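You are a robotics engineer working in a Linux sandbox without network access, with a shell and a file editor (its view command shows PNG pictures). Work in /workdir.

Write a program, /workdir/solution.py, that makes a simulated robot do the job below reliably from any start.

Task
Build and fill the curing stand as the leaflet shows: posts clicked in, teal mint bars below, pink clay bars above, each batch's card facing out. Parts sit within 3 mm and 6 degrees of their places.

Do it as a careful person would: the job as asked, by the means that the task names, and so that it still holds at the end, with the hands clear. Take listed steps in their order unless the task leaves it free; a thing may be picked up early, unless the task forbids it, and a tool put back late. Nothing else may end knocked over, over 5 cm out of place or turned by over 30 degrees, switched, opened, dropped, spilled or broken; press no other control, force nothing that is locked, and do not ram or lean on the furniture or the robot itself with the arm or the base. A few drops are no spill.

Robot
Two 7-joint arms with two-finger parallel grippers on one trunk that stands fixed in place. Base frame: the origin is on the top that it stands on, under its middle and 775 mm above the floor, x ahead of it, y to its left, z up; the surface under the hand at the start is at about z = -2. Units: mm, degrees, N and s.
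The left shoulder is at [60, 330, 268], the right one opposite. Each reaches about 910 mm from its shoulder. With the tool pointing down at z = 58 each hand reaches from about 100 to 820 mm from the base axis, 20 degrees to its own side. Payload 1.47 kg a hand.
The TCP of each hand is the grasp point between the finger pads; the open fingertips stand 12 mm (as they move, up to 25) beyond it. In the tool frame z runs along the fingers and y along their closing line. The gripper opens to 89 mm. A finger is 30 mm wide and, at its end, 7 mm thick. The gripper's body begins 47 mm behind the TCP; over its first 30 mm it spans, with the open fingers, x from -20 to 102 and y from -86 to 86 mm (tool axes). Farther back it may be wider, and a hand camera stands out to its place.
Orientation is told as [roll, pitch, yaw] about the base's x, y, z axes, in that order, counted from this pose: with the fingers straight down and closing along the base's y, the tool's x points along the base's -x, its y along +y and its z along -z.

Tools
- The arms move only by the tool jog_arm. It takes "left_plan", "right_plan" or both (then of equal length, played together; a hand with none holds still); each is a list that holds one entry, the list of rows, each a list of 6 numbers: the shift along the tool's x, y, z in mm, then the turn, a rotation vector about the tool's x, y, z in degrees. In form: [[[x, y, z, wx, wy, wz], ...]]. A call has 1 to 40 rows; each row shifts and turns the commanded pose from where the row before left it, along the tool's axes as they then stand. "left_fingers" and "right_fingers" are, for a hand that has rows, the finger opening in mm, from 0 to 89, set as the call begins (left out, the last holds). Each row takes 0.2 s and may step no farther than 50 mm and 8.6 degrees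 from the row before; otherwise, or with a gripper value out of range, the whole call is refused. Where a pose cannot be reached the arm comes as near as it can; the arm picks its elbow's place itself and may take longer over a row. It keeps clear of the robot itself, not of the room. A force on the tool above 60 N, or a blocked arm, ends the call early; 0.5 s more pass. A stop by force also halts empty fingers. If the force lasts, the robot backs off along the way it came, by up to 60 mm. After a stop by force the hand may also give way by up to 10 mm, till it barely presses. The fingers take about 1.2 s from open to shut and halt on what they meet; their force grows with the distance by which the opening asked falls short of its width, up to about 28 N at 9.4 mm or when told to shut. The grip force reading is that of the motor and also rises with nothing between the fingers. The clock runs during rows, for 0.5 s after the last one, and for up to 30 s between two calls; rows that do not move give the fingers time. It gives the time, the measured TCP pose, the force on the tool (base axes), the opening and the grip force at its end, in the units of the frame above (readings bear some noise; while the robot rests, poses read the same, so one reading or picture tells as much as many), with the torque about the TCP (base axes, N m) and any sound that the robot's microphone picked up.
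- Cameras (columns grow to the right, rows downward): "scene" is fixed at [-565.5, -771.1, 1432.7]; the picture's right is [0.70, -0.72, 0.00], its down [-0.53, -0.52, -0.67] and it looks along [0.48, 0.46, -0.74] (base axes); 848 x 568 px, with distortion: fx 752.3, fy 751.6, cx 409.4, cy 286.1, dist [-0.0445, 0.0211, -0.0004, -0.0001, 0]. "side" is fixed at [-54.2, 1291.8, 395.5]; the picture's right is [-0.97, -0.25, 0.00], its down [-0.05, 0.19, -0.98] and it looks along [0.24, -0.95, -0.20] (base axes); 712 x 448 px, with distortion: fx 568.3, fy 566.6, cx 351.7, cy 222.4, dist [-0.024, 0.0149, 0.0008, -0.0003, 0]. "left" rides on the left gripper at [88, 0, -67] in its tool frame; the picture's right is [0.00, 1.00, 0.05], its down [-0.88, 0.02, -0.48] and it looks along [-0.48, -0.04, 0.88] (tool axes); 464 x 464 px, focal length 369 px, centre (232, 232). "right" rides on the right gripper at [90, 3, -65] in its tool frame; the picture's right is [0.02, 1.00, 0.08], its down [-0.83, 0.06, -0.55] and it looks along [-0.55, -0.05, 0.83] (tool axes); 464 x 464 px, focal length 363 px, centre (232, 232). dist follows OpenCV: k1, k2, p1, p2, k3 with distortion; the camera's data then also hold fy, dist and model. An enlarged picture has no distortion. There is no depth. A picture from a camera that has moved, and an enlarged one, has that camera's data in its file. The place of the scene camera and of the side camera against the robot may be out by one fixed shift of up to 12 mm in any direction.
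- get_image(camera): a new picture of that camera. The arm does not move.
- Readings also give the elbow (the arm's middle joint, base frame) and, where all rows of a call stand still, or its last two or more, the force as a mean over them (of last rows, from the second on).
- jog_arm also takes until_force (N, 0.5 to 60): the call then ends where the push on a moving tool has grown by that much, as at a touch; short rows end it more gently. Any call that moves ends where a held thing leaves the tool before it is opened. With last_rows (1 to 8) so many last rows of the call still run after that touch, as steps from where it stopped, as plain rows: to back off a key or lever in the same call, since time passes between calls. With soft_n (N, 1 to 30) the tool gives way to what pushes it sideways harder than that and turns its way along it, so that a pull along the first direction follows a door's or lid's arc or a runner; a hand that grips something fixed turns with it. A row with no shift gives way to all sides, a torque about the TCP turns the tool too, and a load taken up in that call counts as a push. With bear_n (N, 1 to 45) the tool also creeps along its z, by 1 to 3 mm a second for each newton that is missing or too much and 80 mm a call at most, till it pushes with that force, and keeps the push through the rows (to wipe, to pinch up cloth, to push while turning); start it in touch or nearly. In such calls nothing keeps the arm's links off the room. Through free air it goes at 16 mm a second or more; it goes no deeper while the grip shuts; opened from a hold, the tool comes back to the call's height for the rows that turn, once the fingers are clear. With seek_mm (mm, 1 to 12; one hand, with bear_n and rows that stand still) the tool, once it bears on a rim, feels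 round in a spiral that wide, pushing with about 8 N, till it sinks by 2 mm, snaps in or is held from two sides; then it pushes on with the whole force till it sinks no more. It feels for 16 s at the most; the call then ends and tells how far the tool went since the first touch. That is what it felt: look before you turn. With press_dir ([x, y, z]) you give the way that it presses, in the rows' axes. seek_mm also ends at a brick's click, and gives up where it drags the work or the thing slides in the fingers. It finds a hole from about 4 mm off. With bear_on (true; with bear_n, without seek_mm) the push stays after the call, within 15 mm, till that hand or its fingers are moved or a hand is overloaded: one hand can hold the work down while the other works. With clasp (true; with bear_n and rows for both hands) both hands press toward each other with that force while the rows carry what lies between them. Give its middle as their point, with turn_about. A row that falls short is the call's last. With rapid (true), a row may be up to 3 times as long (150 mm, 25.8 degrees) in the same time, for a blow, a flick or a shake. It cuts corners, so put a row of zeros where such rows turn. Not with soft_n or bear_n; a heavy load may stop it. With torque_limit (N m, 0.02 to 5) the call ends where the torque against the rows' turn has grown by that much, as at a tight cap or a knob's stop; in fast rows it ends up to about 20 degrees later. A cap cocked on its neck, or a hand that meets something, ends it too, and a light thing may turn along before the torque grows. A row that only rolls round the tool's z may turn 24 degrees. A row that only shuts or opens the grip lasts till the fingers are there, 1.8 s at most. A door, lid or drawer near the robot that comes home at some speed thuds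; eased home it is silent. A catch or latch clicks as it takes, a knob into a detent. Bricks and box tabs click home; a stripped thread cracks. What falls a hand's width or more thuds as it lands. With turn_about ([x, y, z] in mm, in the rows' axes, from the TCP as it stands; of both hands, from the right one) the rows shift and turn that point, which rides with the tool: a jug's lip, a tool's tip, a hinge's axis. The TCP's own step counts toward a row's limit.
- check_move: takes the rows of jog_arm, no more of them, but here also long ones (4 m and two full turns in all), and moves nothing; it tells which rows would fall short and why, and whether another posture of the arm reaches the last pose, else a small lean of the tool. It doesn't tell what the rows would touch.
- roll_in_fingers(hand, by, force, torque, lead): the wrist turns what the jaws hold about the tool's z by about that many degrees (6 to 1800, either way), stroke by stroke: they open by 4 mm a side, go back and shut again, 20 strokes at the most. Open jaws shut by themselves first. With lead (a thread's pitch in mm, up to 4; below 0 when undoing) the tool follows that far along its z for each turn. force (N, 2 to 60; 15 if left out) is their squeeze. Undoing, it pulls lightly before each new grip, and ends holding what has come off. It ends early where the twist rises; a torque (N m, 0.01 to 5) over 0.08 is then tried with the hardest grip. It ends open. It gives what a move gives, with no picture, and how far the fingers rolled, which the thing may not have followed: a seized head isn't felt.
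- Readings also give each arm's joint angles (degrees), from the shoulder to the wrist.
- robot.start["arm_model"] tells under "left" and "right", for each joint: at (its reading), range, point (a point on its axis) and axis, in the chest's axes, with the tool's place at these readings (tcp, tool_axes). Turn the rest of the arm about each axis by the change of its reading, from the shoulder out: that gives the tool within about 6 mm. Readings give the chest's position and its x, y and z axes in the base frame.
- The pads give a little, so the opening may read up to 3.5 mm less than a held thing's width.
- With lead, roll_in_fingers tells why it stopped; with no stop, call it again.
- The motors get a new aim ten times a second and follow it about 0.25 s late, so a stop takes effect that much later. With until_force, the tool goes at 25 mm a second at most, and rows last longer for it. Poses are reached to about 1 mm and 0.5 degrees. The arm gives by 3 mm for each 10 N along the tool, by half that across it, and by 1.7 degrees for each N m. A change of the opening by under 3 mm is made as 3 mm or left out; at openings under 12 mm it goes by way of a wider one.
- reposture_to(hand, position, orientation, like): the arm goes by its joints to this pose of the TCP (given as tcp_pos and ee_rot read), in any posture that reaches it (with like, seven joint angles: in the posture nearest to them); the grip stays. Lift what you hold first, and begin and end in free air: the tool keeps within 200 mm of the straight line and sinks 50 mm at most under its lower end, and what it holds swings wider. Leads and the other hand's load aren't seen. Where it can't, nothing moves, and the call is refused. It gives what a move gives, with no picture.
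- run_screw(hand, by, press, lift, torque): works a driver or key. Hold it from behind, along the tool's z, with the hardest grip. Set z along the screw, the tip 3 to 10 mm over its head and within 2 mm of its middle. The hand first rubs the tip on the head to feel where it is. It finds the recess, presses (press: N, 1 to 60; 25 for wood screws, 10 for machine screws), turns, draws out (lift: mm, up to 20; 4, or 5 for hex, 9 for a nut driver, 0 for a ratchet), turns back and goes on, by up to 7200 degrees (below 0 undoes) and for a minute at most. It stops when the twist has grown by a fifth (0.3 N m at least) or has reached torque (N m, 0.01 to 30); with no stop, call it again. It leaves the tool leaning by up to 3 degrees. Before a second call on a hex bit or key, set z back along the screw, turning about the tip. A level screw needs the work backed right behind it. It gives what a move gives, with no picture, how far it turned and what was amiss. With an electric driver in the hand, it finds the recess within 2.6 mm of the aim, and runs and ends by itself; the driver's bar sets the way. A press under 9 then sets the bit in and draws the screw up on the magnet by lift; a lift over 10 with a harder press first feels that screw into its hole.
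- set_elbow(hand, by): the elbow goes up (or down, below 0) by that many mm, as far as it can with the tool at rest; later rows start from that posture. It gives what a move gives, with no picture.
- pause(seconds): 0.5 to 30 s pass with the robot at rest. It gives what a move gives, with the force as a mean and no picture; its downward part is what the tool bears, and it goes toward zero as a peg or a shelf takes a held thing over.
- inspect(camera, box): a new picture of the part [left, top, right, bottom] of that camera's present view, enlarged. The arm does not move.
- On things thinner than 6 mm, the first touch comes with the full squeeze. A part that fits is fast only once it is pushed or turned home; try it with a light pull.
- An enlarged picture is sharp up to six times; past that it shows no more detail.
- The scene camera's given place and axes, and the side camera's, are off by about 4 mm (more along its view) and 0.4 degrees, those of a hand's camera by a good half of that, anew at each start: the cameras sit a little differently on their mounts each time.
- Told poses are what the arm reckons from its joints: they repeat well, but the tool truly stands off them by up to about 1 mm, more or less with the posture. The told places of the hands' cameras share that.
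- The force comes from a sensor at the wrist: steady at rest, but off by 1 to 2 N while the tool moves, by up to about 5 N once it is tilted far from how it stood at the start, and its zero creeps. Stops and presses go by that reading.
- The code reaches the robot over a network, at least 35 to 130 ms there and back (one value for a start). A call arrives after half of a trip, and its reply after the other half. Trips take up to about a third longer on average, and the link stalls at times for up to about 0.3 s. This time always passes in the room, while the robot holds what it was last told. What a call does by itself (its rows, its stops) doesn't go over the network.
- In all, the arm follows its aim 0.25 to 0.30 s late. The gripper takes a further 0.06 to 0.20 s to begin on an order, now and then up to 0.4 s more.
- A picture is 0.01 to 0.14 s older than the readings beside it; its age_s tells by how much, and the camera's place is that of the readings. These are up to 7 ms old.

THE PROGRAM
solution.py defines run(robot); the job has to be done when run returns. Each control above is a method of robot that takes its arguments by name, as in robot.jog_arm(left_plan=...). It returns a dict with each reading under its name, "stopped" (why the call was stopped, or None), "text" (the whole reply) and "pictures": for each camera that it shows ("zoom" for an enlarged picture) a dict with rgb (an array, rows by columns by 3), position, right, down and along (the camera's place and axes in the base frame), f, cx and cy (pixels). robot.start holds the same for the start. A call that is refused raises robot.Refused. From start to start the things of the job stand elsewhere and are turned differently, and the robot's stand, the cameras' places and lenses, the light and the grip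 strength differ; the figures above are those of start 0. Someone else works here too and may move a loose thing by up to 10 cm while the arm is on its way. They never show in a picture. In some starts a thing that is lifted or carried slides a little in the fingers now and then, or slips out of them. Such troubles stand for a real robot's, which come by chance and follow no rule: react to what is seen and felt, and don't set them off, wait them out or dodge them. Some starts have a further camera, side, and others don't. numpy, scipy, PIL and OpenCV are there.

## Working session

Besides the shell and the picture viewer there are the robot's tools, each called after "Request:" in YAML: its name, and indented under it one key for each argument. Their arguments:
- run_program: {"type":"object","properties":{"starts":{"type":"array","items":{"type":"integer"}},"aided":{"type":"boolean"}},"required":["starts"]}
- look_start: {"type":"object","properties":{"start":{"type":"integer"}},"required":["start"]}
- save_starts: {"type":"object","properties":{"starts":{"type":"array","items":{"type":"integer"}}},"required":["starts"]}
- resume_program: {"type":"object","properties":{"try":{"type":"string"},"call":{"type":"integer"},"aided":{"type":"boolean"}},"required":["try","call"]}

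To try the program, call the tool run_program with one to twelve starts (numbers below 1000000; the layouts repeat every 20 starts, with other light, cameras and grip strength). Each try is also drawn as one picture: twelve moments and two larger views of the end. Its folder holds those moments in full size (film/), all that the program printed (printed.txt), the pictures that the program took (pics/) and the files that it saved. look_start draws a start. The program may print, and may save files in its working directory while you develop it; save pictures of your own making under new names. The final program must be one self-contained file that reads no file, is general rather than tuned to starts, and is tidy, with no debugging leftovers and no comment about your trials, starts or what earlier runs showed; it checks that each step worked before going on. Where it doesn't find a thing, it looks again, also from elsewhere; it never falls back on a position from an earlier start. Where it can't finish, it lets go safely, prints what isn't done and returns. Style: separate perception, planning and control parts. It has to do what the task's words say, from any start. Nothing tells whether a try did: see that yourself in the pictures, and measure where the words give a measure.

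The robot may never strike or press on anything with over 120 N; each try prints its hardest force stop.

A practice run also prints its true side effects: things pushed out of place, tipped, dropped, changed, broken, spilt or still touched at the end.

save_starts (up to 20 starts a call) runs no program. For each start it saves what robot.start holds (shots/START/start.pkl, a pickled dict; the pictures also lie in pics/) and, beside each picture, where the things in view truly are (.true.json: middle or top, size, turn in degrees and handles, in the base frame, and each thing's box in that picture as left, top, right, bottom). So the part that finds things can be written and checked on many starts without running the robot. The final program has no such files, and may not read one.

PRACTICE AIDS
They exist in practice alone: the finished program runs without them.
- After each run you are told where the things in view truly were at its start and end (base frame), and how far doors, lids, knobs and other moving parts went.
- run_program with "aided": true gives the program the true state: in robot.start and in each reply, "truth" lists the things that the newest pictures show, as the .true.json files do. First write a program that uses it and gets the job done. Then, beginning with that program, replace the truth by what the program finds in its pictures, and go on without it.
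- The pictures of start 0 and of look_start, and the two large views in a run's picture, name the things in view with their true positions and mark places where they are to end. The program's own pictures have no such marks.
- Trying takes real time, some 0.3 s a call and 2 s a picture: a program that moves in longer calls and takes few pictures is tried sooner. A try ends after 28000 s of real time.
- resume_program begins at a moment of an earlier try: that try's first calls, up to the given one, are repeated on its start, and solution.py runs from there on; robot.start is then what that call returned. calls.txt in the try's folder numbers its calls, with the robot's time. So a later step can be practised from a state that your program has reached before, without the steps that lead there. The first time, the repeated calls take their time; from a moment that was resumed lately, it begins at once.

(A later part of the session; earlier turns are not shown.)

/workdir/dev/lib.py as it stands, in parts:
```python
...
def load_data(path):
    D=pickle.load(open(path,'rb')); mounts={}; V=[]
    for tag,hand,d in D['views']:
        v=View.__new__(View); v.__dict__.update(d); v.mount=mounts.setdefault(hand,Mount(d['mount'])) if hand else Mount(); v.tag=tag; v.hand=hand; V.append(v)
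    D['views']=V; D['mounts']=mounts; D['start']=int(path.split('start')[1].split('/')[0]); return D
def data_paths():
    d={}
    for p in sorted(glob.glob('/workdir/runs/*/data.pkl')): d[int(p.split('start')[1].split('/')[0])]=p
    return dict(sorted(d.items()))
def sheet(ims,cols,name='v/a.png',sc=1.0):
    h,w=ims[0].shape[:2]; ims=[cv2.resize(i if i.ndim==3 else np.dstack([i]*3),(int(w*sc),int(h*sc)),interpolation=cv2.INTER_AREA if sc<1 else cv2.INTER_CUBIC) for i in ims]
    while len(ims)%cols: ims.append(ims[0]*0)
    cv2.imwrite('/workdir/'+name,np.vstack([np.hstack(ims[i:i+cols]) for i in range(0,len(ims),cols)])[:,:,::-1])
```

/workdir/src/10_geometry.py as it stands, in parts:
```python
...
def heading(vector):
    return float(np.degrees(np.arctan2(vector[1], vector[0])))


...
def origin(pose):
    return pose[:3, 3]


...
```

```bash
cd /workdir && cat src/50_space.py src/60_arm.py dev/lib.py dev/tail_data.py
```

```text
# ======================================================================================
# Planning: free space, postures and routes
# ======================================================================================

FAR = 60.0


def stack_boxes(boxes):
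    return (np.array([box.pose for box in boxes]).reshape(-1, 4, 4),
            np.array([box.size / 2 for box in boxes]).reshape(-1, 3))


def separation(poses_a, halves_a, poses_b, halves_b):
    """For pairs of cuboids, the widest gap along any axis that can part them."""
    axes_a, axes_b = poses_a[:, :3, :3].transpose(0, 2, 1), poses_b[:, :3, :3].transpose(0, 2, 1)
    crossed = np.cross(axes_a[:, :, None], axes_b[:, None]).reshape(-1, 9, 3)
    axes = unit(np.concatenate([axes_a, axes_b, crossed + 1e-6], 1))
    between = abs(axes @ (poses_a - poses_b)[:, :3, 3:])
    spans = abs(axes @ poses_a[:, :3, :3]) @ halves_a[..., None] + abs(axes @ poses_b[:, :3, :3]) @ halves_b[..., None]
    return (between - spans)[..., 0].max(1)


class Obstacles:
    """Cuboids that the hands and their loads must keep off."""

    def __init__(self, boxes):
        self.boxes = boxes
        self.poses, self.halves = stack_boxes(boxes)

    def distances(self, points):
        """From points of any shape to each cuboid."""
        local = np.einsum("...ki,kij->...kj", points[..., None, :] - self.poses[:, :3, 3], self.poses[:, :3, :3])
        return np.linalg.norm(np.maximum(abs(local) - self.halves, 0), axis=-1)

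    def gaps(self, tools, shape):
        """For each tool pose, the least gap of the cuboids that ride on the tool."""
        local, halves = stack_boxes(shape)
        placed = np.reshape(tools, (-1, 1, 4, 4)) @ local
        close = self.distances(placed[..., :3, 3]) < np.linalg.norm(halves, axis=1)[:, None] + FAR / 2
        pose, part, other = np.nonzero(close)
        gaps = np.full(len(placed), FAR / 2)
        if len(pose):
            np.minimum.at(gaps, pose, separation(placed[pose, part], halves[part], self.poses[other], self.halves[other]))
        return gaps


class Space:
    """Where one arm can be, among the obstacles and the rest of the robot."""
    MOST_FOLDED = 174.0
    TRAVEL_GAP = 22.0

    def __init__(self, chain, obstacles, other_arm):
        self.chain, self.obstacles = chain, obstacles
        self.others = np.r_[other_arm, MAST_BALLS]

    def room(self, joints):
        """For each posture, how much room the arm has beyond what it needs."""
        joints = np.atleast_2d(joints)
        centres, radii, tools = self.chain.balls(joints), ARM_BALLS[:, 4], self.chain.tool(joints)
        column, girth = centres[:, COLUMN_BALLS], radii[COLUMN_BALLS]
        robot = np.concatenate([column, np.tile(self.others[:, :3], (len(joints), 1, 1))], 1)
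        in_tool = (robot - tools[:, None, :3, 3]) @ tools[:, :3, :3]
        hand = HAND_SHAPE.distances(in_tool).min(2) - np.r_[girth, self.others[:, 3]]
        wrist = np.linalg.norm(centres[:, WRIST_BALLS, None] - column[:, None], axis=3) - girth - radii[WRIST_BALLS, None]
        links = np.linalg.norm(centres[:, 8:, None] - self.others[:, :3], axis=3) - self.others[:, 3] - radii[8:, None]
        room = self.obstacles.distances(centres[:, 11:]).min(2) - radii[11:]
        return np.min([hand.min(1) - 24, wrist.min((1, 2)) - 20, links.min((1, 2)) - 25, room.min(1) - 15,
                       4 * (self.MOST_FOLDED - joints[:, 3]), 4 * (joints[:, 3] - 28)], axis=0)

    def strain(self, joints):
        """How awkward each posture is; infinite where the arm has no room."""
        room = self.room(joints)
        cost = (abs(joints[:, 2]) / 40 + np.maximum(0, 18 - self.chain.slack(joints)).sum(1) / 6
                + np.maximum(0, 20 - abs(joints[:, 5])) / 8 + np.maximum(0, 30 - room) / 12)
        return np.where((room > 0) & (self.chain.slack(joints).min(1) > 2), cost, np.inf)

    def posture(self, poses, near=None):
        """The best posture for the first pose from which straight moves reach the others, and its cost."""
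        first = joints = self.chain.postures(poses[0])
        if not len(first):
            return None, np.inf
        cost = self.strain(first)
        for pose in poses[1:]:
            joints, reached = self.chain.solve(pose, joints, rounds=8)
            cost = np.maximum(cost, np.where(reached, self.strain(joints), np.inf))
        if near is not None:
            cost = cost + abs(first - near).max(1) / 200
        best = np.argmin(cost)
        return (first[best], cost[best]) if np.isfinite(cost[best]) else (None, np.inf)

    def passable(self, start, end, shape):
        """Whether all joints can turn evenly from one posture to the other."""
        joints = np.linspace(start, end, 3 + int(max(abs(end - start)[:6].max() / 2.5, abs(end - start)[6] / 8)))
        tools = self.chain.tool(joints)
        path = tools[:, :3, 3]
        chord = np.linspace(path[0], path[-1], len(path))
        if np.linalg.norm(path - chord, axis=1).max() > 170 or path[:, 2].min() < chord[:, 2].min() - 35:
            return False
        gaps, room = self.obstacles.gaps(tools, shape), self.room(joints)
        needed = np.minimum(*(gaps[i] - 3 + 0.1 * np.linalg.norm(path - path[i], axis=1) for i in (0, -1)))
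        return bool((gaps >= np.minimum(needed, self.TRAVEL_GAP)).all() and room.min() >= min(0, *room[[0, -1]]) - 4)

    def waypoints(self, start, goal):
        """Postures above both ends, and drawn-in postures between them."""
        found = []
        for joints in (start, goal):
            pose = self.chain.tool(joints)[0]
            away = [raised(pose, height) for height in (45, 100, 170, 260)] + [raised(pose @ shift(z=-110), 40)]
            for target in away:
                solved, reached = self.chain.solve(target, joints)
                found += list(solved[reached])
        swings = [joints[0] + joints[2] for joints in (start, (start + goal) / 2, goal)]
        for swing, roll in zip(swings, np.linspace(start[6], goal[6], 3)):
            found += [np.array([swing, lift, 0, fold, 0, 180 - lift - fold, roll])
                      for lift, fold in ((-25, 135), (-45, 120))]
        found = np.array(found)
        return list(found[np.isfinite(self.strain(found))])

    def route(self, start, goal, shape):
        """The postures to pass on the quickest free way, or None."""
        if self.passable(start, goal, shape):
            return [goal]
        nodes = np.array([start, goal] + self.waypoints(start, goal))
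        times = 1 + abs(nodes[:, None] - nodes).max(2) / 50
        times[0, 1] = times[1, 0] = np.inf
        checked = set()
        while True:
            lengths, onward = csgraph.dijkstra(times, indices=1, return_predecessors=True)
            if not np.isfinite(lengths[0]):
                return None
            way = [0]
            while way[-1] != 1:
                way.append(onward[way[-1]])
            for leg in set(zip(way, way[1:])) - checked:
                checked.add(leg)
                if not self.passable(nodes[leg[0]], nodes[leg[1]], shape):
                    times[leg] = times[leg[::-1]] = np.inf
                    break
            else:
                return list(nodes[way[1:]])


def gripper_shape(opening):
    return finger_boxes(opening) + hand_boxes(opening)


HAND_SHAPE = Obstacles(gripper_shape(45.0))


# ======================================================================================
# Control: arms and cameras
# ======================================================================================

class Trouble(Exception):
    """A step did not work out; the job looks again and goes on."""


class Rig:
    """The robot and its latest readings."""

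    def __init__(self, robot):
        self.robot = robot
        self.readings = dict(robot.start)
        self.arms = [Arm(self, hand) for hand in HANDS]
        self.fixed_cameras = [name for name in robot.start["pictures"] if name not in HANDS]

    def call(self, control, **arguments):
        reply = getattr(self.robot, control)(**arguments)
        self.readings.update(reply)
        return reply

    def other(self, arm):
        return self.arms[1 - self.arms.index(arm)]

    def balls(self, looking=None):
        """Balls that cover the robot, but for the hand that looks."""
        bodies = [arm.chain.body(arm.joints)[:len(ARM_BALLS) if arm is looking else None] for arm in self.arms]
        return np.concatenate(bodies + [MAST_BALLS])

    def fixed_views(self):
        return [View(self.robot.get_image(camera=name)["pictures"][name], self.balls()) for name in self.fixed_cameras]


class Arm:
    """One arm with its gripper and camera."""
    STILL = [0.0] * 6

    def __init__(self, rig, hand):
        self.rig, self.hand = rig, hand
        start = rig.robot.start
        self.chain = Chain(start["arm_model"][hand], np.array(start["chest position"]))
        picture = start["pictures"][hand]
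        self.mount = Mount(inverse(self.pose) @ camera_pose(picture))
        self.focal, self.centre = picture["f"], np.array([picture["cx"], picture["cy"]])
        self.picture_size = np.array(picture["rgb"].shape[1::-1])
        self.load = []

    def reading(self, name):
        return np.array(self.rig.readings[f"{self.hand}_{name}"], float)

    @property
    def pose(self):
        pose = shift(*self.reading("tcp_pos"))
        pose[:3, :3] = Rotation.from_euler("xyz", self.reading("ee_rot"), degrees=True).as_matrix()
        return pose @ TOOL_DOWN

    @property
    def joints(self):
        return self.reading("joint angles")

    @property
    def opening(self):
        return float(self.reading("width"))

    @property
    def force(self):
        return self.reading("force")

    @property
    def shape(self):
        return gripper_shape(self.opening) + self.load

    def jog(self, rows, opening=None, **options):
        """Plays the rows, in several calls if need be, and returns the last reply."""
        if opening is not None:
            options[f"{self.hand}_fingers"] = float(np.clip(opening, 0, FULL_OPENING))
        for first in range(0, len(rows), 40):
            options[f"{self.hand}_plan"] = [np.array(rows[first:first + 40], float).tolist()]
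            reply = self.rig.call("jog_arm", **options)
            if reply["stopped"]:
                break
        return reply

    def rows_through(self, poses, stride=25.0, swing=7.0):
        """Rows from the present pose through the given ones, none longer than stride and swing."""
        rows = []
        for start, end in zip([self.pose] + poses, poses):
            step = step_between(start, end)
            count = 1 + int(max(np.linalg.norm(step[:3]) / stride, np.linalg.norm(step[3:]) / swing))
            marks = [blend(start, end, share) for share in np.linspace(0, 1, count + 1)]
            rows += [step_between(a, b) for a, b in zip(marks, marks[1:])]
        return rows

    def slide(self, pose, opening=None, stride=25.0, rest=0, **options):
        """Moves straight to a pose and stands still for some rows."""
        return self.jog(self.rows_through([pose], stride) + [self.STILL] * rest, opening, **options)

    def can_pass(self, poses):
        """Asks the robot whether straight moves through the poses are in reach."""
        rows = np.array(self.rows_through(poses, stride=500, swing=90)[:40]).tolist()
        return "fall short" not in self.rig.robot.check_move(**{f"{self.hand}_plan": [rows]})["text"]

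    def set_fingers(self, opening):
        return self.jog([self.STILL] * 2, opening)

    def reposture(self, joints):
        """Goes to a posture by the joints. Returns the reply, or None if the robot declines."""
        pose = self.chain.tool(joints)[0]
        angles = Rotation.from_matrix((pose @ TOOL_DOWN)[:3, :3]).as_euler("xyz", degrees=True)
        try:
            return self.rig.call("reposture_to", hand=self.hand, position=origin(pose).tolist(),
                                 orientation=angles.tolist(), like=joints.tolist())
        except self.rig.robot.Refused:
            return None

    def settle(self):
        return self.rig.call("pause", seconds=0.5)

    def view(self, points=None):
        """A picture from the hand, enlarged around the given points if there are any."""
        if points is None:
            picture = self.rig.robot.get_image(camera=self.hand)["pictures"][self.hand]
        else:
            local = apply(inverse(self.pose @ self.mount.pose), points)
            pixels = local[:, :2] / np.maximum(local[:, 2:], 10) * self.focal + self.centre
            low, high = np.clip([pixels.min(0), pixels.max(0)], 0, self.picture_size)
            half = np.clip((high - low).max() / 2, self.picture_size.min() / 11, self.picture_size.min() / 2)
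            middle = np.clip((low + high) / 2, half, self.picture_size - half)
            box = [int(edge) for edge in np.r_[middle - half, middle + half]]
            picture = self.rig.robot.inspect(camera=self.hand, box=box)["pictures"]["zoom"]
        return View(picture, self.rig.balls(self), self.mount, self.opening)


import glob,pickle,sys,os,time
_skip=os.environ.get('SKIP','')
for _f in sorted(glob.glob('/workdir/src/*.py')):
    exec(compile(open(_f).read(),_f,'exec'))
np.set_printoptions(precision=2,suppress=True,linewidth=170)
def load_data(path):
    D=pickle.load(open(path,'rb')); mounts={}; V=[]
    for tag,hand,d in D['views']:
        v=View.__new__(View); v.__dict__.update(d); v.mount=mounts.setdefault(hand,Mount(d['mount'])) if hand else Mount(); v.tag=tag; v.hand=hand; V.append(v)
    D['views']=V; D['mounts']=mounts; D['start']=int(path.split('start')[1].split('/')[0]); return D
def data_paths():
    d={}
    for p in sorted(glob.glob('/workdir/runs/*/data.pkl')): d[int(p.split('start')[1].split('/')[0])]=p
    return dict(sorted(d.items()))
def sheet(ims,cols,name='v/a.png',sc=1.0):
    h,w=ims[0].shape[:2]; ims=[cv2.resize(i if i.ndim==3 else np.dstack([i]*3),(int(w*sc),int(h*sc)),interpolation=cv2.INTER_AREA if sc<1 else cv2.INTER_CUBIC) for i in ims]
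    while len(ims)%cols: ims.append(ims[0]*0)
    cv2.imwrite('/workdir/'+name,np.vstack([np.hstack(ims[i:i+cols]) for i in range(0,len(ims),cols)])[:,:,::-1])
import pickle, time
def aim(arm,target,dist,yaw,pitch,row=-0.1):
    P=tool_pose([0,0,0],yaw,pitch); return shift(*(np.array(target)-apply(P@arm.mount.pose,dist*unit([0,row,1]))))@P
def run(robot):
    rig=Rig(robot); D={'views':[]}; truth={}
    def addtruth(r):
        for t in r.get('truth',[]): truth[(t['name'],round(t['centre'][0]/8),round(t['centre'][1]/8))]=t
    for n in ('get_image','inspect'):
        def w(f):
            def g(**k):
                r=f(**k); addtruth(r); return r
            return g
        setattr(robot,n,w(getattr(robot,n)))
    addtruth(robot.start)
    cards=[t for t in truth.values() if 'card' in t['name']]
    z0=min(t['foot_top_z'][0] for t in truth.values())
    S=level_pose([*np.mean([c['centre'][:2] for c in cards],0),z0],cards[0]['yaw'])
    obst=Obstacles([Box.spanning(S,(-900,-700,-50),(900,400,135)),Box.spanning(S,(-260,130,0),(260,400,230)),Box.spanning(S,(-260,190,0),(260,400,320)),Box.spanning(S,(-1500,330,0),(1500,500,1500))])
    def go(arm,poses,costs=None):
        o=rig.other(arm); sp=Space(arm.chain,obst,o.chain.body(o.joints))
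        t=time.time(); opts=[sp.posture([P],arm.joints) if obst.gaps(P,arm.shape)[0]>10 else (None,np.inf) for P in poses]
        c=np.array([x[1] for x in opts])+(0 if costs is None else costs)
        for i in np.argsort(c)[:4]:
            if not np.isfinite(c[i]): break
            way=sp.route(arm.joints,opts[i][0],arm.shape)
            if way is None: print('no route'); continue
            tp=time.time()-t
            for q in way:
                t0=rig.readings['time']; dq=abs(q-arm.joints).max(); r=arm.reposture(q)
                if r is None: print('REFUSED',arm.hand,arm.joints.round(),q.round()); break
                print('leg',arm.hand,'plan %.2f'%tp,'dq',round(dq),'dt',round(r['time']-t0,1),r['stopped'],q.round())
            else:
                arm.settle(); return True
        print('FAILED',arm.hand,origin(poses[0]).round()); return False
    def keep(tag,v,hand=None): D['views'].append((tag,hand,v.__dict__.copy()|{'mount':v.mount.told}))
    def down(arm): 
        a=arm.mount.pose[:3,:3]@unit([0,-0.1,1]); return np.degrees(np.arctan2(-a[0],a[2]))
    for arm,s in zip(rig.arms,(1,-1)):
        if go(arm,[aim(arm,[400,s*130,0],600,-s*25,down(arm)-16)]): keep('first',arm.view(),arm.hand)
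    for arm,s in zip(rig.arms,(-1,1)):
        for u,v in [(170,-270),(170,20),(450,60),(450,-250)]:
            if go(arm,[aim(arm,apply(S,[s*u,v,0]),520,y,down(arm)) for y in range(0,360,45)]): keep('survey',arm.view(),arm.hand)
        go(arm,[tool_pose([60+220*np.cos(np.radians(a)),-s*(330+220*np.sin(np.radians(a))),420],180-s*a+y) for a in (80,105,130) for y in (0,90,-90)])
    for v in rig.fixed_views(): keep('fixed',v)
    yaw=heading(S[:3,1])
    for arm,s in zip(rig.arms,(-1,1)):
        for y,p,d in [(s*20,0,400),(s*90,-5,420),(s*160,25,400),(s*90,45,400)]:
            if go(arm,[aim(arm,apply(S,[0,0,20]),d,yaw+y+e,p,-0.2) for e in (0,20,-20)],np.array([0,1,1])):
                keep('cal',arm.view(),arm.hand)
                for e in (-1,1): keep('calz',arm.view(apply(S,[e*150,0,20])+60*BALL_POINTS),arm.hand)
        for w in (30,89):
            arm.set_fingers(w)
            for e in (-1,1): keep('finger',arm.view(apply(arm.pose,[0,e*(w/2+3),fingertip_depth(w)-8]+20*BALL_POINTS)),arm.hand)
        go(arm,[tool_pose([60+220*np.cos(np.radians(a)),-s*(330+220*np.sin(np.radians(a))),420],180-s*a+y) for a in (80,105,130) for y in (0,90,-90)])
    D['truth']=list(truth.values()); D['S']=S
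    pickle.dump(D,open('data.pkl','wb'))
    print(' '*3000)
```

View /workdir/start0/pics/000_scene.png

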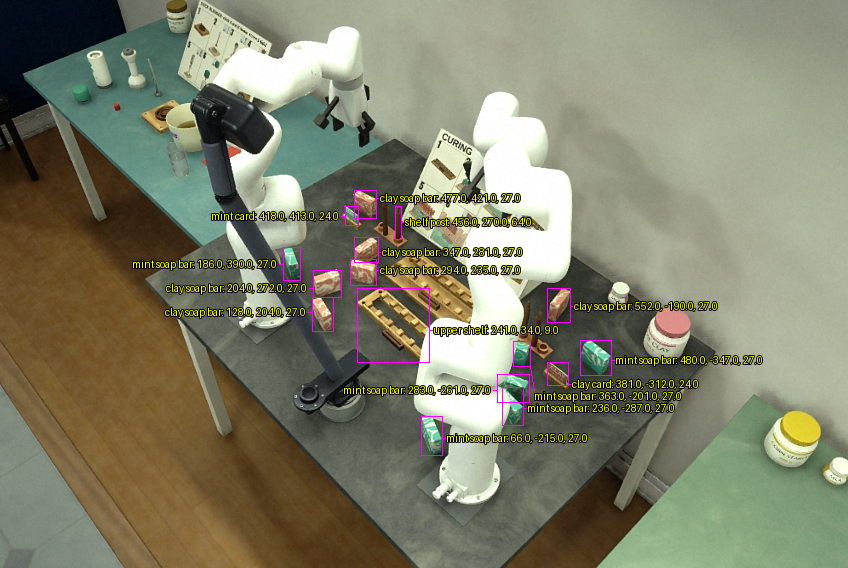

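```bash
cd /workdir && cat dev/mini.py dev/mont.py dev/ortho0.py t_truth.py && ls runs runs/005_start0 runs/003_start0 && python t_truth.py 0
```

```text
import pickle, time
class Mini:
    def __init__(s,robot):
        s.r=robot; s.last=robot.start
        s.ch={h:Chain(robot.start['arm_model'][h],np.array(robot.start['chest position'])) for h in HANDS}
        s.mount={}
        for h in HANDS:
            p=robot.start['pictures'][h]; C=np.eye(4); C[:3,:3]=np.c_[p['right'],p['down'],p['along']]; C[:3,3]=p['position']
            s.mount[h]=inverse(s.pose(h))@C
    def pose(s,h):
        P=shift(*s.last[h+'_tcp_pos']); P[:3,:3]=Rotation.from_euler('xyz',s.last[h+'_ee_rot'],degrees=True).as_matrix(); return P@TOOL_DOWN
    def jog(s,h,rows,fingers=None,**k):
        a={h+'_plan':[[[float(x) for x in r] for r in rows]]}
        if fingers is not None: a[h+'_fingers']=float(fingers)
        s.last=s.r.jog_arm(**a,**k); return s.last
    def line(s,h,P,fingers=None,step=30,rest=2,**k):
        A=s.pose(h); d=step_between(A,P); n=int(max(1,np.ceil(np.linalg.norm(d[:3])/step),np.ceil(np.linalg.norm(d[3:])/8)))
        W=[blend(A,P,i/n) for i in range(n+1)]
        return s.jog(h,[step_between(a,b) for a,b in zip(W,W[1:])]+[[0]*6]*rest,fingers,**k)
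    def rep(s,h,P):
        Q=s.ch[h].postures(P)
        if not len(Q): print('no posture',origin(P)); return False
        q=Q[np.argmin(abs(Q[:,2])+3*np.maximum(0,20-s.ch[h].slack(Q)).sum(1))]
        try:
            t=time.time(); s.last=s.r.reposture_to(hand=h,position=origin(P).tolist(),orientation=Rotation.from_matrix((P@TOOL_DOWN)[:3,:3]).as_euler('xyz',degrees=True).tolist(),like=q.tolist())
            print('rep',round(time.time()-t,2),s.last['time'],np.round(np.array(s.last[h+'_joint angles'])-q,1),np.round(step_between(P,s.pose(h)),1),s.last['stopped']); return True
        except s.r.Refused as e: print('REF',e,origin(P),q.round()); return False
    def look(s,h,target,dist,yaw,pitch,row=-0.2):
        P=tool_pose([0,0,0],yaw,pitch); return shift(*(np.array(target)-apply(P@s.mount[h],dist*unit([0,row,1]))))@P
    def pic(s,h,name,target=None,mm=40):
        t=time.time()
        if target is None: p=s.r.get_image(camera=h)['pictures'][h]
        else:
            q=apply(inverse(s.pose(h)@s.mount[h]),target); f=s.r.start['pictures'][h]['f']; uv=q[:2]/q[2]*f+232; r=min(231,max(39,mm/2*f/q[2])); uv=np.clip(uv,r,464-r)
            p=s.r.inspect(camera=h,box=[int(uv[0]-r),int(uv[1]-r),int(uv[0]+r),int(uv[1]+r)])['pictures']['zoom']
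        pickle.dump((p,{k:v for k,v in s.last.items() if k!='pictures'}),open(name+'.pkl','wb')); cv2.imwrite(name+'.png',p['rgb'][:,:,::-1])
        print('pic',name,round(time.time()-t,2))
import sys,cv2,numpy as np
# usage: mont.py out cols rot scale files...
out,cols,rot,sc=sys.argv[1],int(sys.argv[2]),int(sys.argv[3]),float(sys.argv[4])
ims=[cv2.imread(f) for f in sys.argv[5:]]
h,w=ims[0].shape[:2]
ims=[cv2.resize(i[::-1,::-1] if rot else i,(int(w*sc),int(h*sc)),interpolation=cv2.INTER_CUBIC if sc>1 else cv2.INTER_AREA) for i in ims]
while len(ims)%cols: ims.append(ims[0]*0)
cv2.imwrite(out,np.vstack([np.hstack(ims[i:i+cols]) for i in range(0,len(ims),cols)]))
import pickle,numpy as np,cv2,sys
from scipy.spatial.transform import Rotation as Rot
X=np.array([0.221,0.372,-0.096,1.763,-0.294,0.586])
def load(f):
    p,r=pickle.load(open(f,'rb'))
    Rc=np.c_[p['right'],p['down'],p['along']]
    return dict(im=p['rgb'][:,:,::-1].copy(),R=Rc@Rot.from_rotvec(X[:3],degrees=True).as_matrix(),c=p['position']+Rc@X[3:],f=p['f'],cx=p['cx']-.5,cy=p['cy']-.5)
def proj(v,P):
    q=(P-v['c'])@v['R']; return q[...,:2]/q[...,2:]*v['f']+[v['cx'],v['cy']]
def ortho(v,o,ex,ey,ur,vr,s,grid=10):
    u=np.arange(ur[0],ur[1],1/s);w=np.arange(vr[1],vr[0],-1/s);U,W=np.meshgrid(u,w)
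    uv=proj(v,np.array(o)+U[...,None]*np.array(ex)+W[...,None]*np.array(ey)).astype(np.float32)
    im=cv2.remap(v['im'],uv[...,0],uv[...,1],cv2.INTER_CUBIC)
    for g in np.arange(np.ceil(ur[0]/grid)*grid,ur[1],grid):
        x=int(round((g-ur[0])*s)); cv2.putText(im,'%d'%g,(x-8,10),0,0.35,(255,255,0))
        for h in np.arange(np.ceil(vr[0]/grid)*grid,vr[1],grid):
            y=int(round((vr[1]-h)*s)); cv2.drawMarker(im,(x,y),(255,255,0),cv2.MARKER_CROSS,5); cv2.putText(im,'%d'%h,(0,y),0,0.35,(255,255,0))
    return im
if __name__=='__main__':
    out=[]
    for n in ['02','00']:
        v=load(f'runs/003_start0/v{n}.pkl')
        out.append(ortho(v,[0,0,22],[0,1,0],[-1,0,0],(-130,190),(-500,-350),4,20))
    cv2.imwrite('v/a.png',np.vstack(out))
import json,pickle,sys
for s in map(int,sys.argv[1:]):
    d=pickle.load(open(f'shots/{s}/start.pkl','rb'))
    t=json.load(open(f'shots/{s}/pics/000_scene.true.json'))['things']
    print('==',s,list(d['pictures']),d['left_tcp_pos'],d['right_tcp_pos'],d['pictures']['scene']['position'],d['pictures']['scene']['rgb'].shape,d['pictures']['left']['rgb'].shape, round(d['pictures']['left']['f']))
    from collections import defaultdict
    g=defaultdict(list)
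    for x in t: g[x['name']].append(x)
    for n,l in g.items():
        print('  ',n,len(l),l[0]['size'],l[0]['foot_top_z'],' '.join(f"({x['centre'][0]:.0f},{x['centre'][1]:.0f},{x['yaw']:.0f}{'' if x['tilt']==0 else ' T%d'%x['tilt']})" for x in l))
runs:
002_start0
003_start0
005_start0
006_start0
007_start16
007_start9
008_start0
008_start1
008_start10
008_start2
008_start3
008_start4
008_start5
008_start6
008_start7
008_start8
009_start11
009_start12
009_start13
009_start14
009_start15
009_start16
009_start17
009_start18
009_start19
009_start34

runs/003_start0:
calls.txt
film
film.png
fing0.pkl
fing0.png
fing0z.pkl
fing0z.png
fing12.pkl
fing12.png
fing24.pkl
fing24.png
fing40.pkl
fing40.png
fing60.pkl
fing60.png
fing89.pkl
fing89.png
g_front0.pkl
g_front0.png
g_front22.pkl
g_front22.png
g_front35.pkl
g_front35.png
g_front60.pkl
g_front60.png
g_front89.pkl
g_front89.png
g_side.pkl
g_side.png
g_side2.pkl
g_side2.png
log.pkl
pics
printed.txt
solution.py
v00.pkl
v00.png
v01.pkl
v01.png
v02.pkl
v02.png
v03.pkl
v03.png
v04.pkl
v04.png
v05.pkl
v05.png
v06.pkl
v06.png
v07.pkl
v07.png
v08.pkl
v08.png
v09.pkl
v09.png
v10.pkl
v10.png
v11.pkl
v11.png
v12.pkl
v12.png
v13.pkl
v13.png
v14.pkl
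v14.png
v15.pkl
v15.png
v16.pkl
v16.png
v17.pkl
v17.png
v18.pkl
v18.png
v19.pkl
v19.png
v20.pkl
v20.png

runs/005_start0:
calls.txt
card.pkl
card.png
card2.pkl
card2.png
card_0.pkl
card_0.png
card_1.pkl
card_1.png
end.pkl
end.png
end2.pkl
end2.png
end2_0.pkl
end2_0.png
end_0.pkl
end_0.png
film
film.png
pics
printed.txt
side.pkl
side.png
side_0.pkl
side_0.png
sidec.pkl
sidec.png
solution.py
top.pkl
top.png
top_0.pkl
top_0.png
topc.pkl
topc.png
uend.pkl
uend.png
uend_0.pkl
uend_0.png
uside.pkl
uside.png
uside_0.pkl
uside_0.png
== 0 ['scene', 'right', 'left', 'side'] [463.0, 443.0, 264.3] [506.6, 13.5, 263.6] [-565.5 -771.1 1432.7] (568, 848, 3) (464, 464, 3) 369
   upper shelf 1 [293.0, 90.0, 22.0] [-2.0, 20.0] (241,34,-95)
   mint soap bar 6 [22.0, 63.0, 56.0] [-2.0, 55.0] (480,-347,-5) (283,-261,-161) (186,390,-25) (236,-287,170) (66,-215,153) (363,-201,-158)
   mint card 1 [54.0, 2.0, 43.0] [3.0, 46.0] (418,413,-93)
   clay soap bar 6 [22.0, 63.0, 56.0] [-2.0, 55.0] (204,272,-112) (347,281,88) (477,421,7) (552,-190,-82) (128,204,163) (294,235,-155)
   clay card 1 [54.0, 2.0, 43.0] [3.0, 46.0] (381,-312,-93)
   shelf post 1 [14.0, 14.0, 122.0] [3.0, 124.0] (456,270,-93)
```

```bash
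cd /workdir && R=runs/005_start0 && python dev/mont.py v/a.png 3 1 1.2 $R/top.png $R/topc.png $R/side.png $R/sidec.png $R/end.png $R/end2.png $R/uside.png $R/uend.png $R/top_0.png
```

```text
(no output)
```

View /workdir/v/a.png

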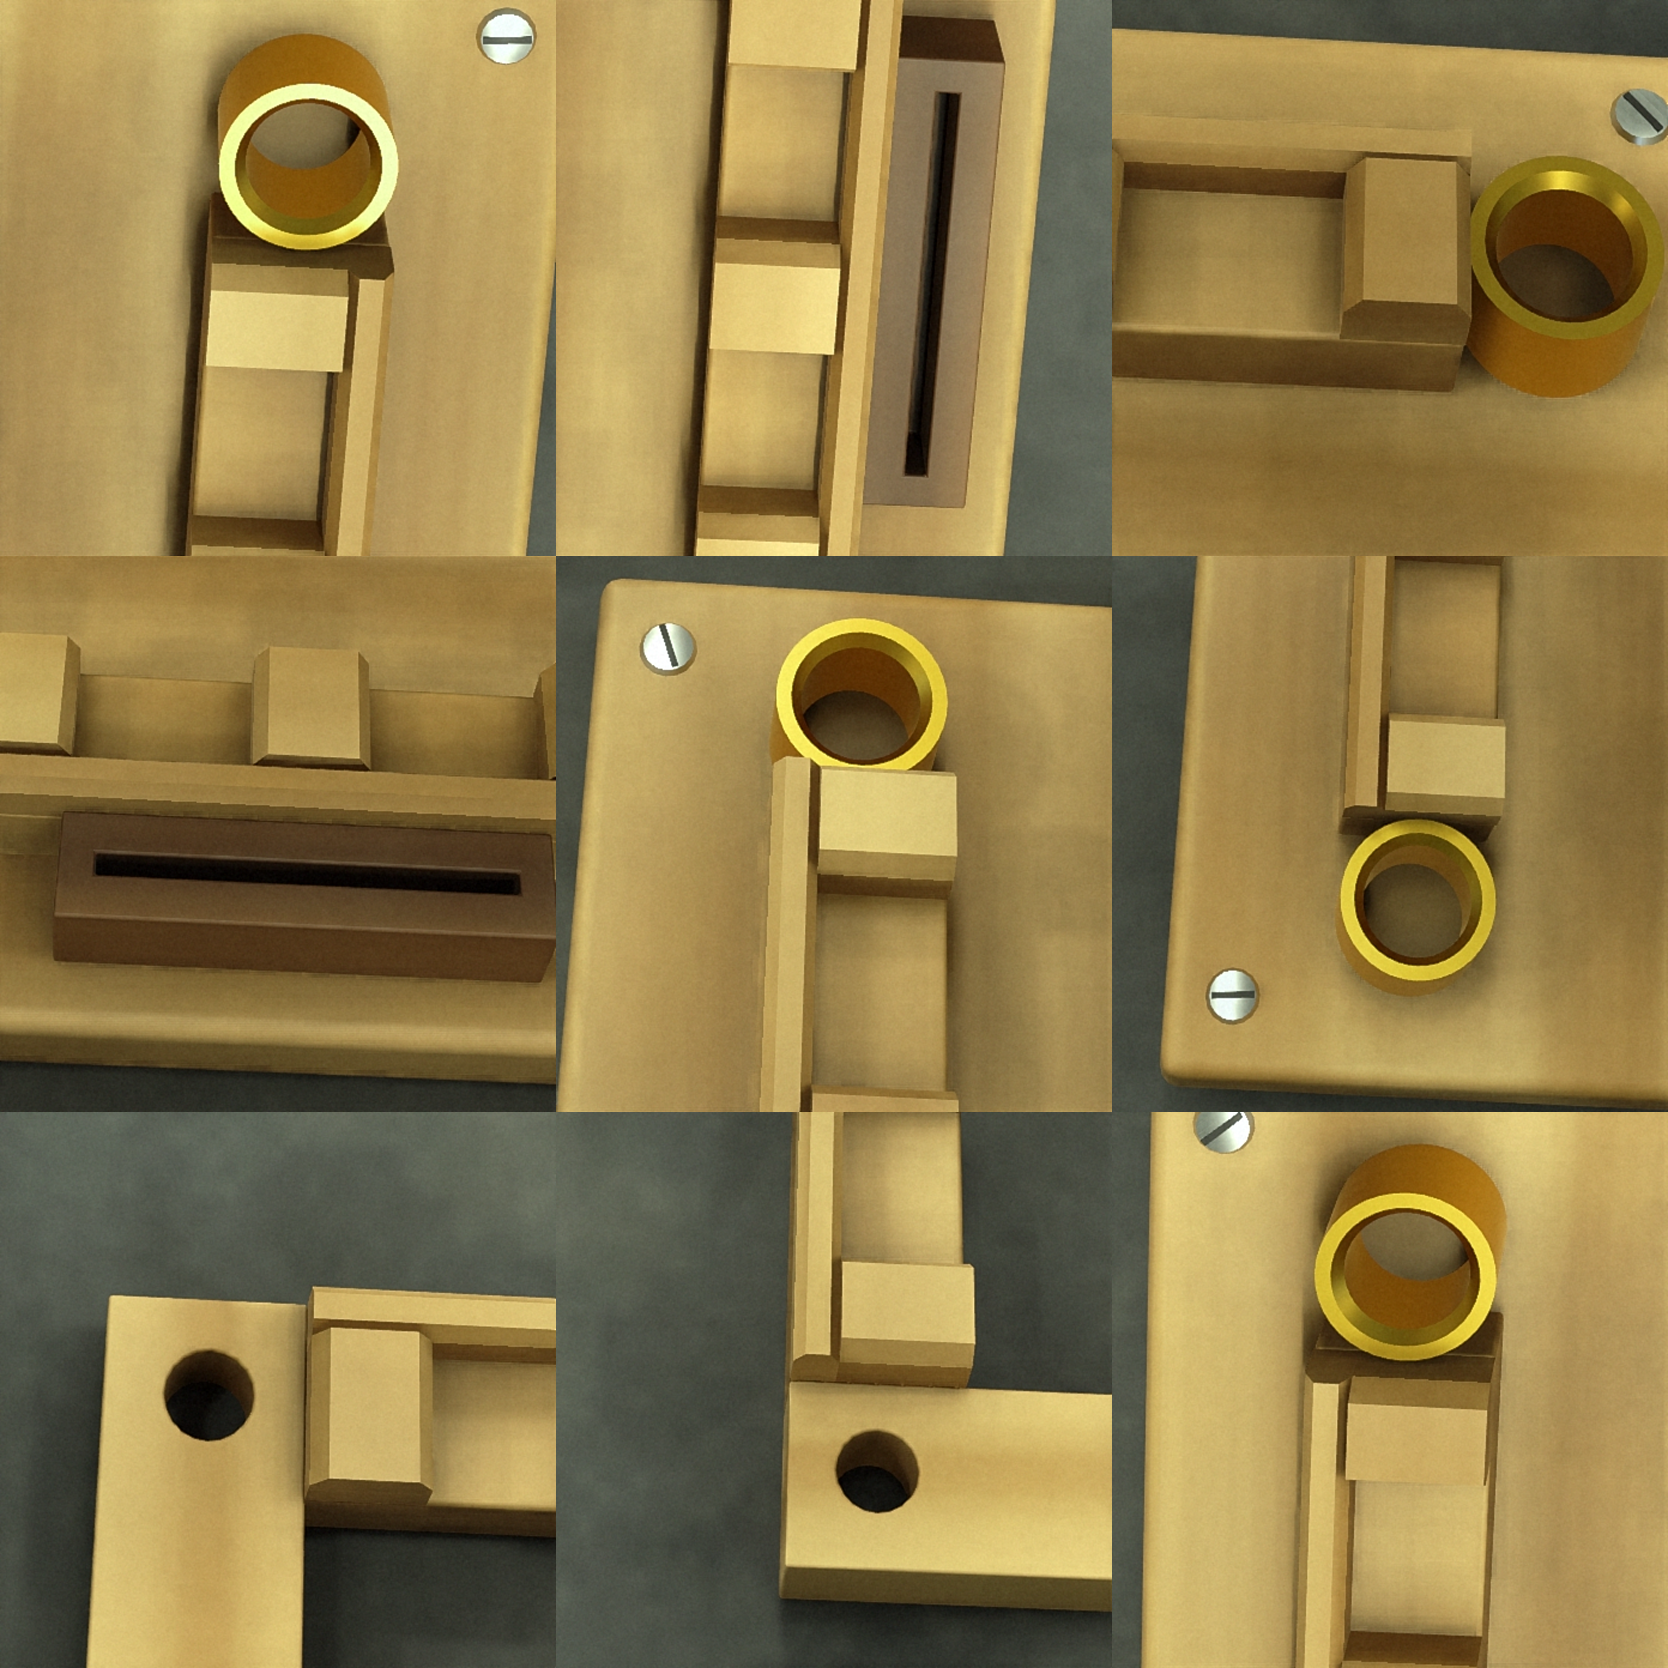

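```bash
cd /workdir && cat > /tmp/a.py <<'E'
exec(open('/workdir/dev/lib.py').read())
P=data_paths()
for s,p in P.items():
    D=load_data(p); from collections import Counter
    print(s,dict(Counter(v.tag for v in D['views'])), origin(D['S']).round(), round(heading(D['S'][:3,0])))
D=load_data(P[0])
sheet([v.rgb for v in D['views'] if v.tag in('first','survey','cal')],6,sc=0.7)
E
python /tmp/a.py
```

```text
0 {'first': 2, 'survey': 8, 'fixed': 2, 'cal': 6, 'calz': 12, 'finger': 8} [400.  50.  -2.] -93
1 {'first': 2, 'survey': 8, 'fixed': 2, 'cal': 6, 'calz': 12, 'finger': 8} [455.  26.  -8.] -92
2 {'first': 2, 'survey': 8, 'fixed': 2, 'cal': 6, 'calz': 12, 'finger': 8} [506.  40.  -7.] -86
3 {'first': 2, 'survey': 8, 'fixed': 2, 'cal': 7, 'calz': 14, 'finger': 8} [ 482. -176.   -9.] -85
4 {'first': 2, 'survey': 8, 'fixed': 2, 'cal': 7, 'calz': 14, 'finger': 8} [410. 152.  -1.] -94
5 {'first': 2, 'survey': 8, 'fixed': 2, 'cal': 7, 'calz': 14, 'finger': 8} [424. 191.   0.] -92
6 {'first': 2, 'survey': 8, 'fixed': 2, 'cal': 6, 'calz': 12, 'finger': 8} [390.  65.  -9.] -90
7 {'first': 2, 'survey': 8, 'fixed': 2, 'cal': 6, 'calz': 12, 'finger': 8} [514.  41.  -4.] -89
8 {'first': 2, 'survey': 8, 'fixed': 2, 'cal': 6, 'calz': 12, 'finger': 8} [458.  18. -10.] -90
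9 {'first': 2, 'survey': 8, 'fixed': 2, 'cal': 7, 'calz': 14, 'finger': 8} [ 527. -128.   -7.] -85
10 {'first': 2, 'survey': 8, 'fixed': 2, 'cal': 6, 'calz': 12, 'finger': 8} [512.   7.  -1.] -84
11 {'first': 2, 'survey': 8, 'fixed': 2, 'cal': 7, 'calz': 14, 'finger': 8} [470. 189.  -6.] -87
12 {'first': 2, 'survey': 8, 'fixed': 2, 'cal': 7, 'calz': 14, 'finger': 8} [445. -73.  -7.] -97
13 {'first': 2, 'survey': 7, 'fixed': 2, 'finger': 8, 'cal': 4, 'calz': 8} [465.  -9.  -5.] -47
14 {'first': 2, 'survey': 8, 'fixed': 2, 'cal': 7, 'calz': 14, 'finger': 8} [417. 142.  -2.] -91
15 {'first': 2, 'survey': 8, 'fixed': 2, 'cal': 6, 'calz': 12, 'finger': 8} [491.   2.  -4.] -96
16 {'first': 2, 'survey': 7, 'fixed': 2, 'cal': 7, 'calz': 14, 'finger': 8} [491. -61.  -5.] -45
17 {'first': 2, 'survey': 8, 'fixed': 2, 'cal': 7, 'calz': 14, 'finger': 8} [494. 102.  -7.] -95
18 {'first': 2, 'survey': 8, 'fixed': 2, 'cal': 7, 'calz': 14, 'finger': 8} [506. -64.  -2.] -84
19 {'first': 2, 'survey': 8, 'fixed': 2, 'finger': 8, 'cal': 4, 'calz': 8} [ 510. -198.   -7.] -84
34 {'first': 2, 'survey': 8, 'fixed': 2, 'cal': 7, 'calz': 14, 'finger': 8} [417. 142.  -2.] -91
```

View /workdir/v/a.png

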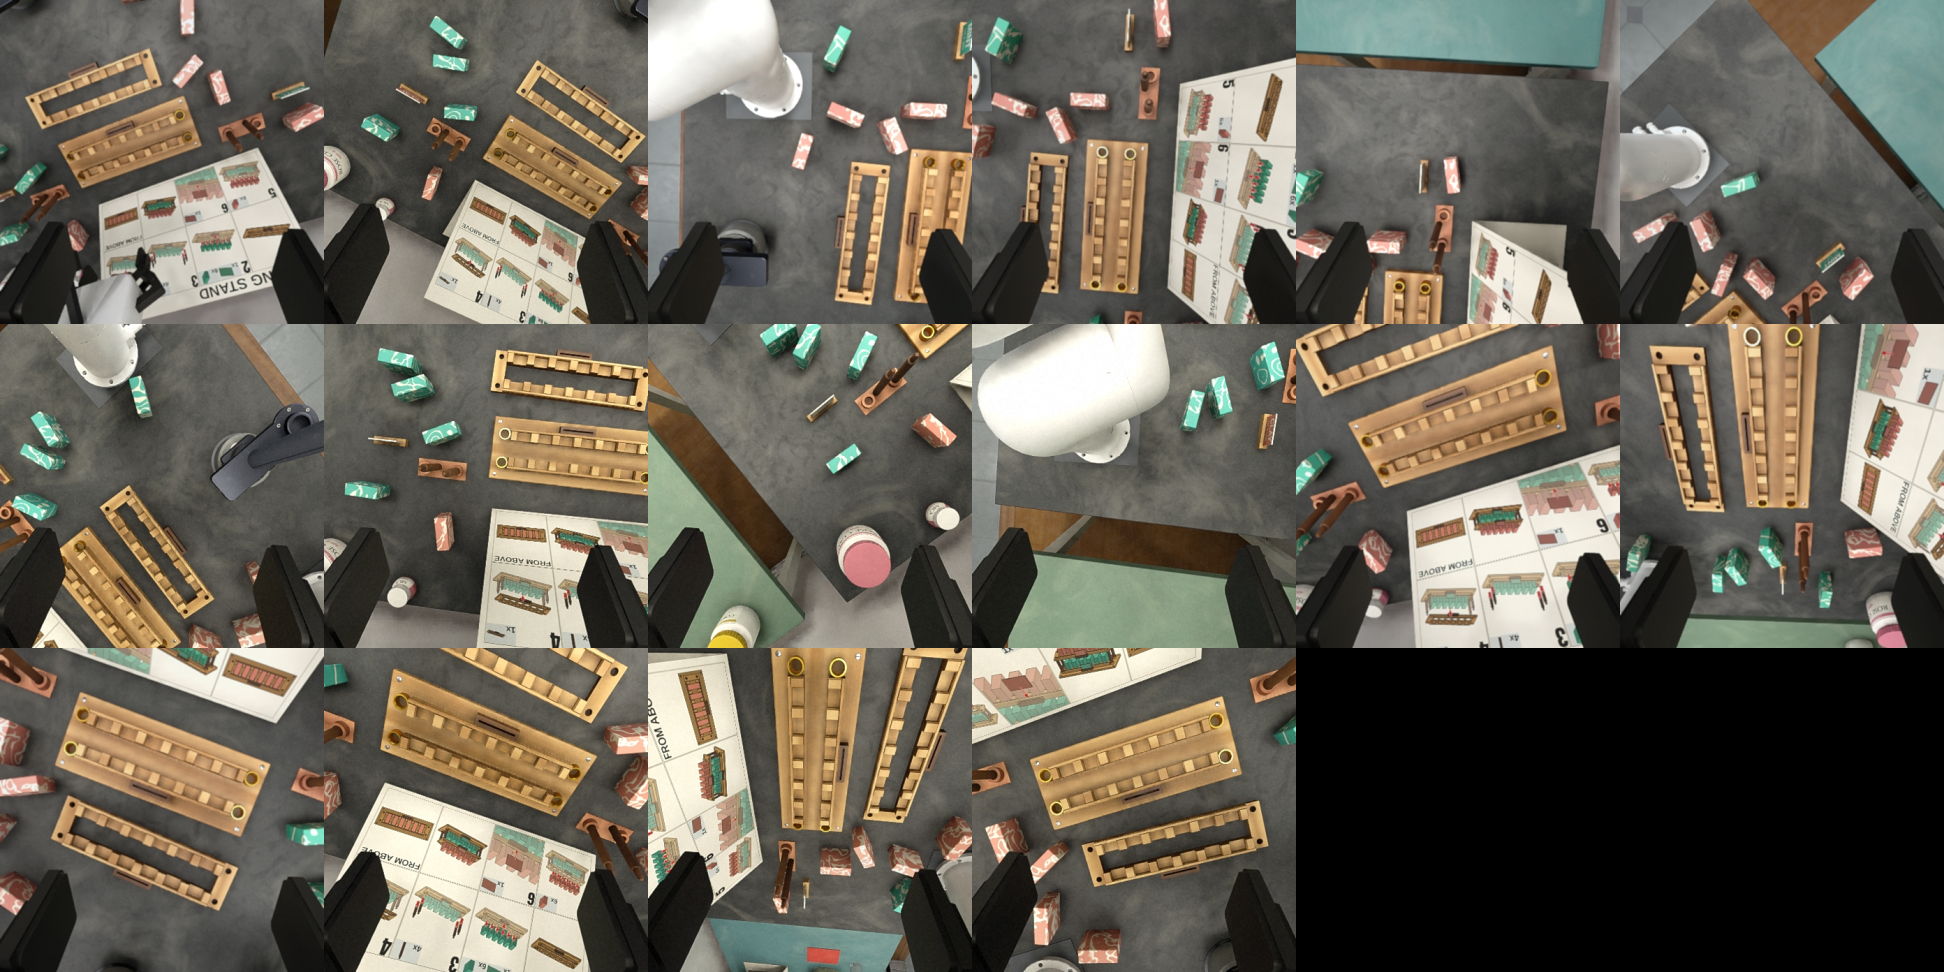

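```bash
cd /workdir && cat > /tmp/a.py <<'E'
exec(open('/workdir/dev/lib.py').read())
P=data_paths(); ims=[]
for s,p in P.items():
    D=load_data(p)
    v=[v for v in D['views'] if v.tag=='first'][s%2]
    im=v.rgb.copy(); cv2.putText(im,str(s),(5,25),0,0.9,(255,255,0),2); ims.append(im)
sheet(ims[:20],5,sc=0.8)
E
python /tmp/a.py
```

```text
(no output)
```

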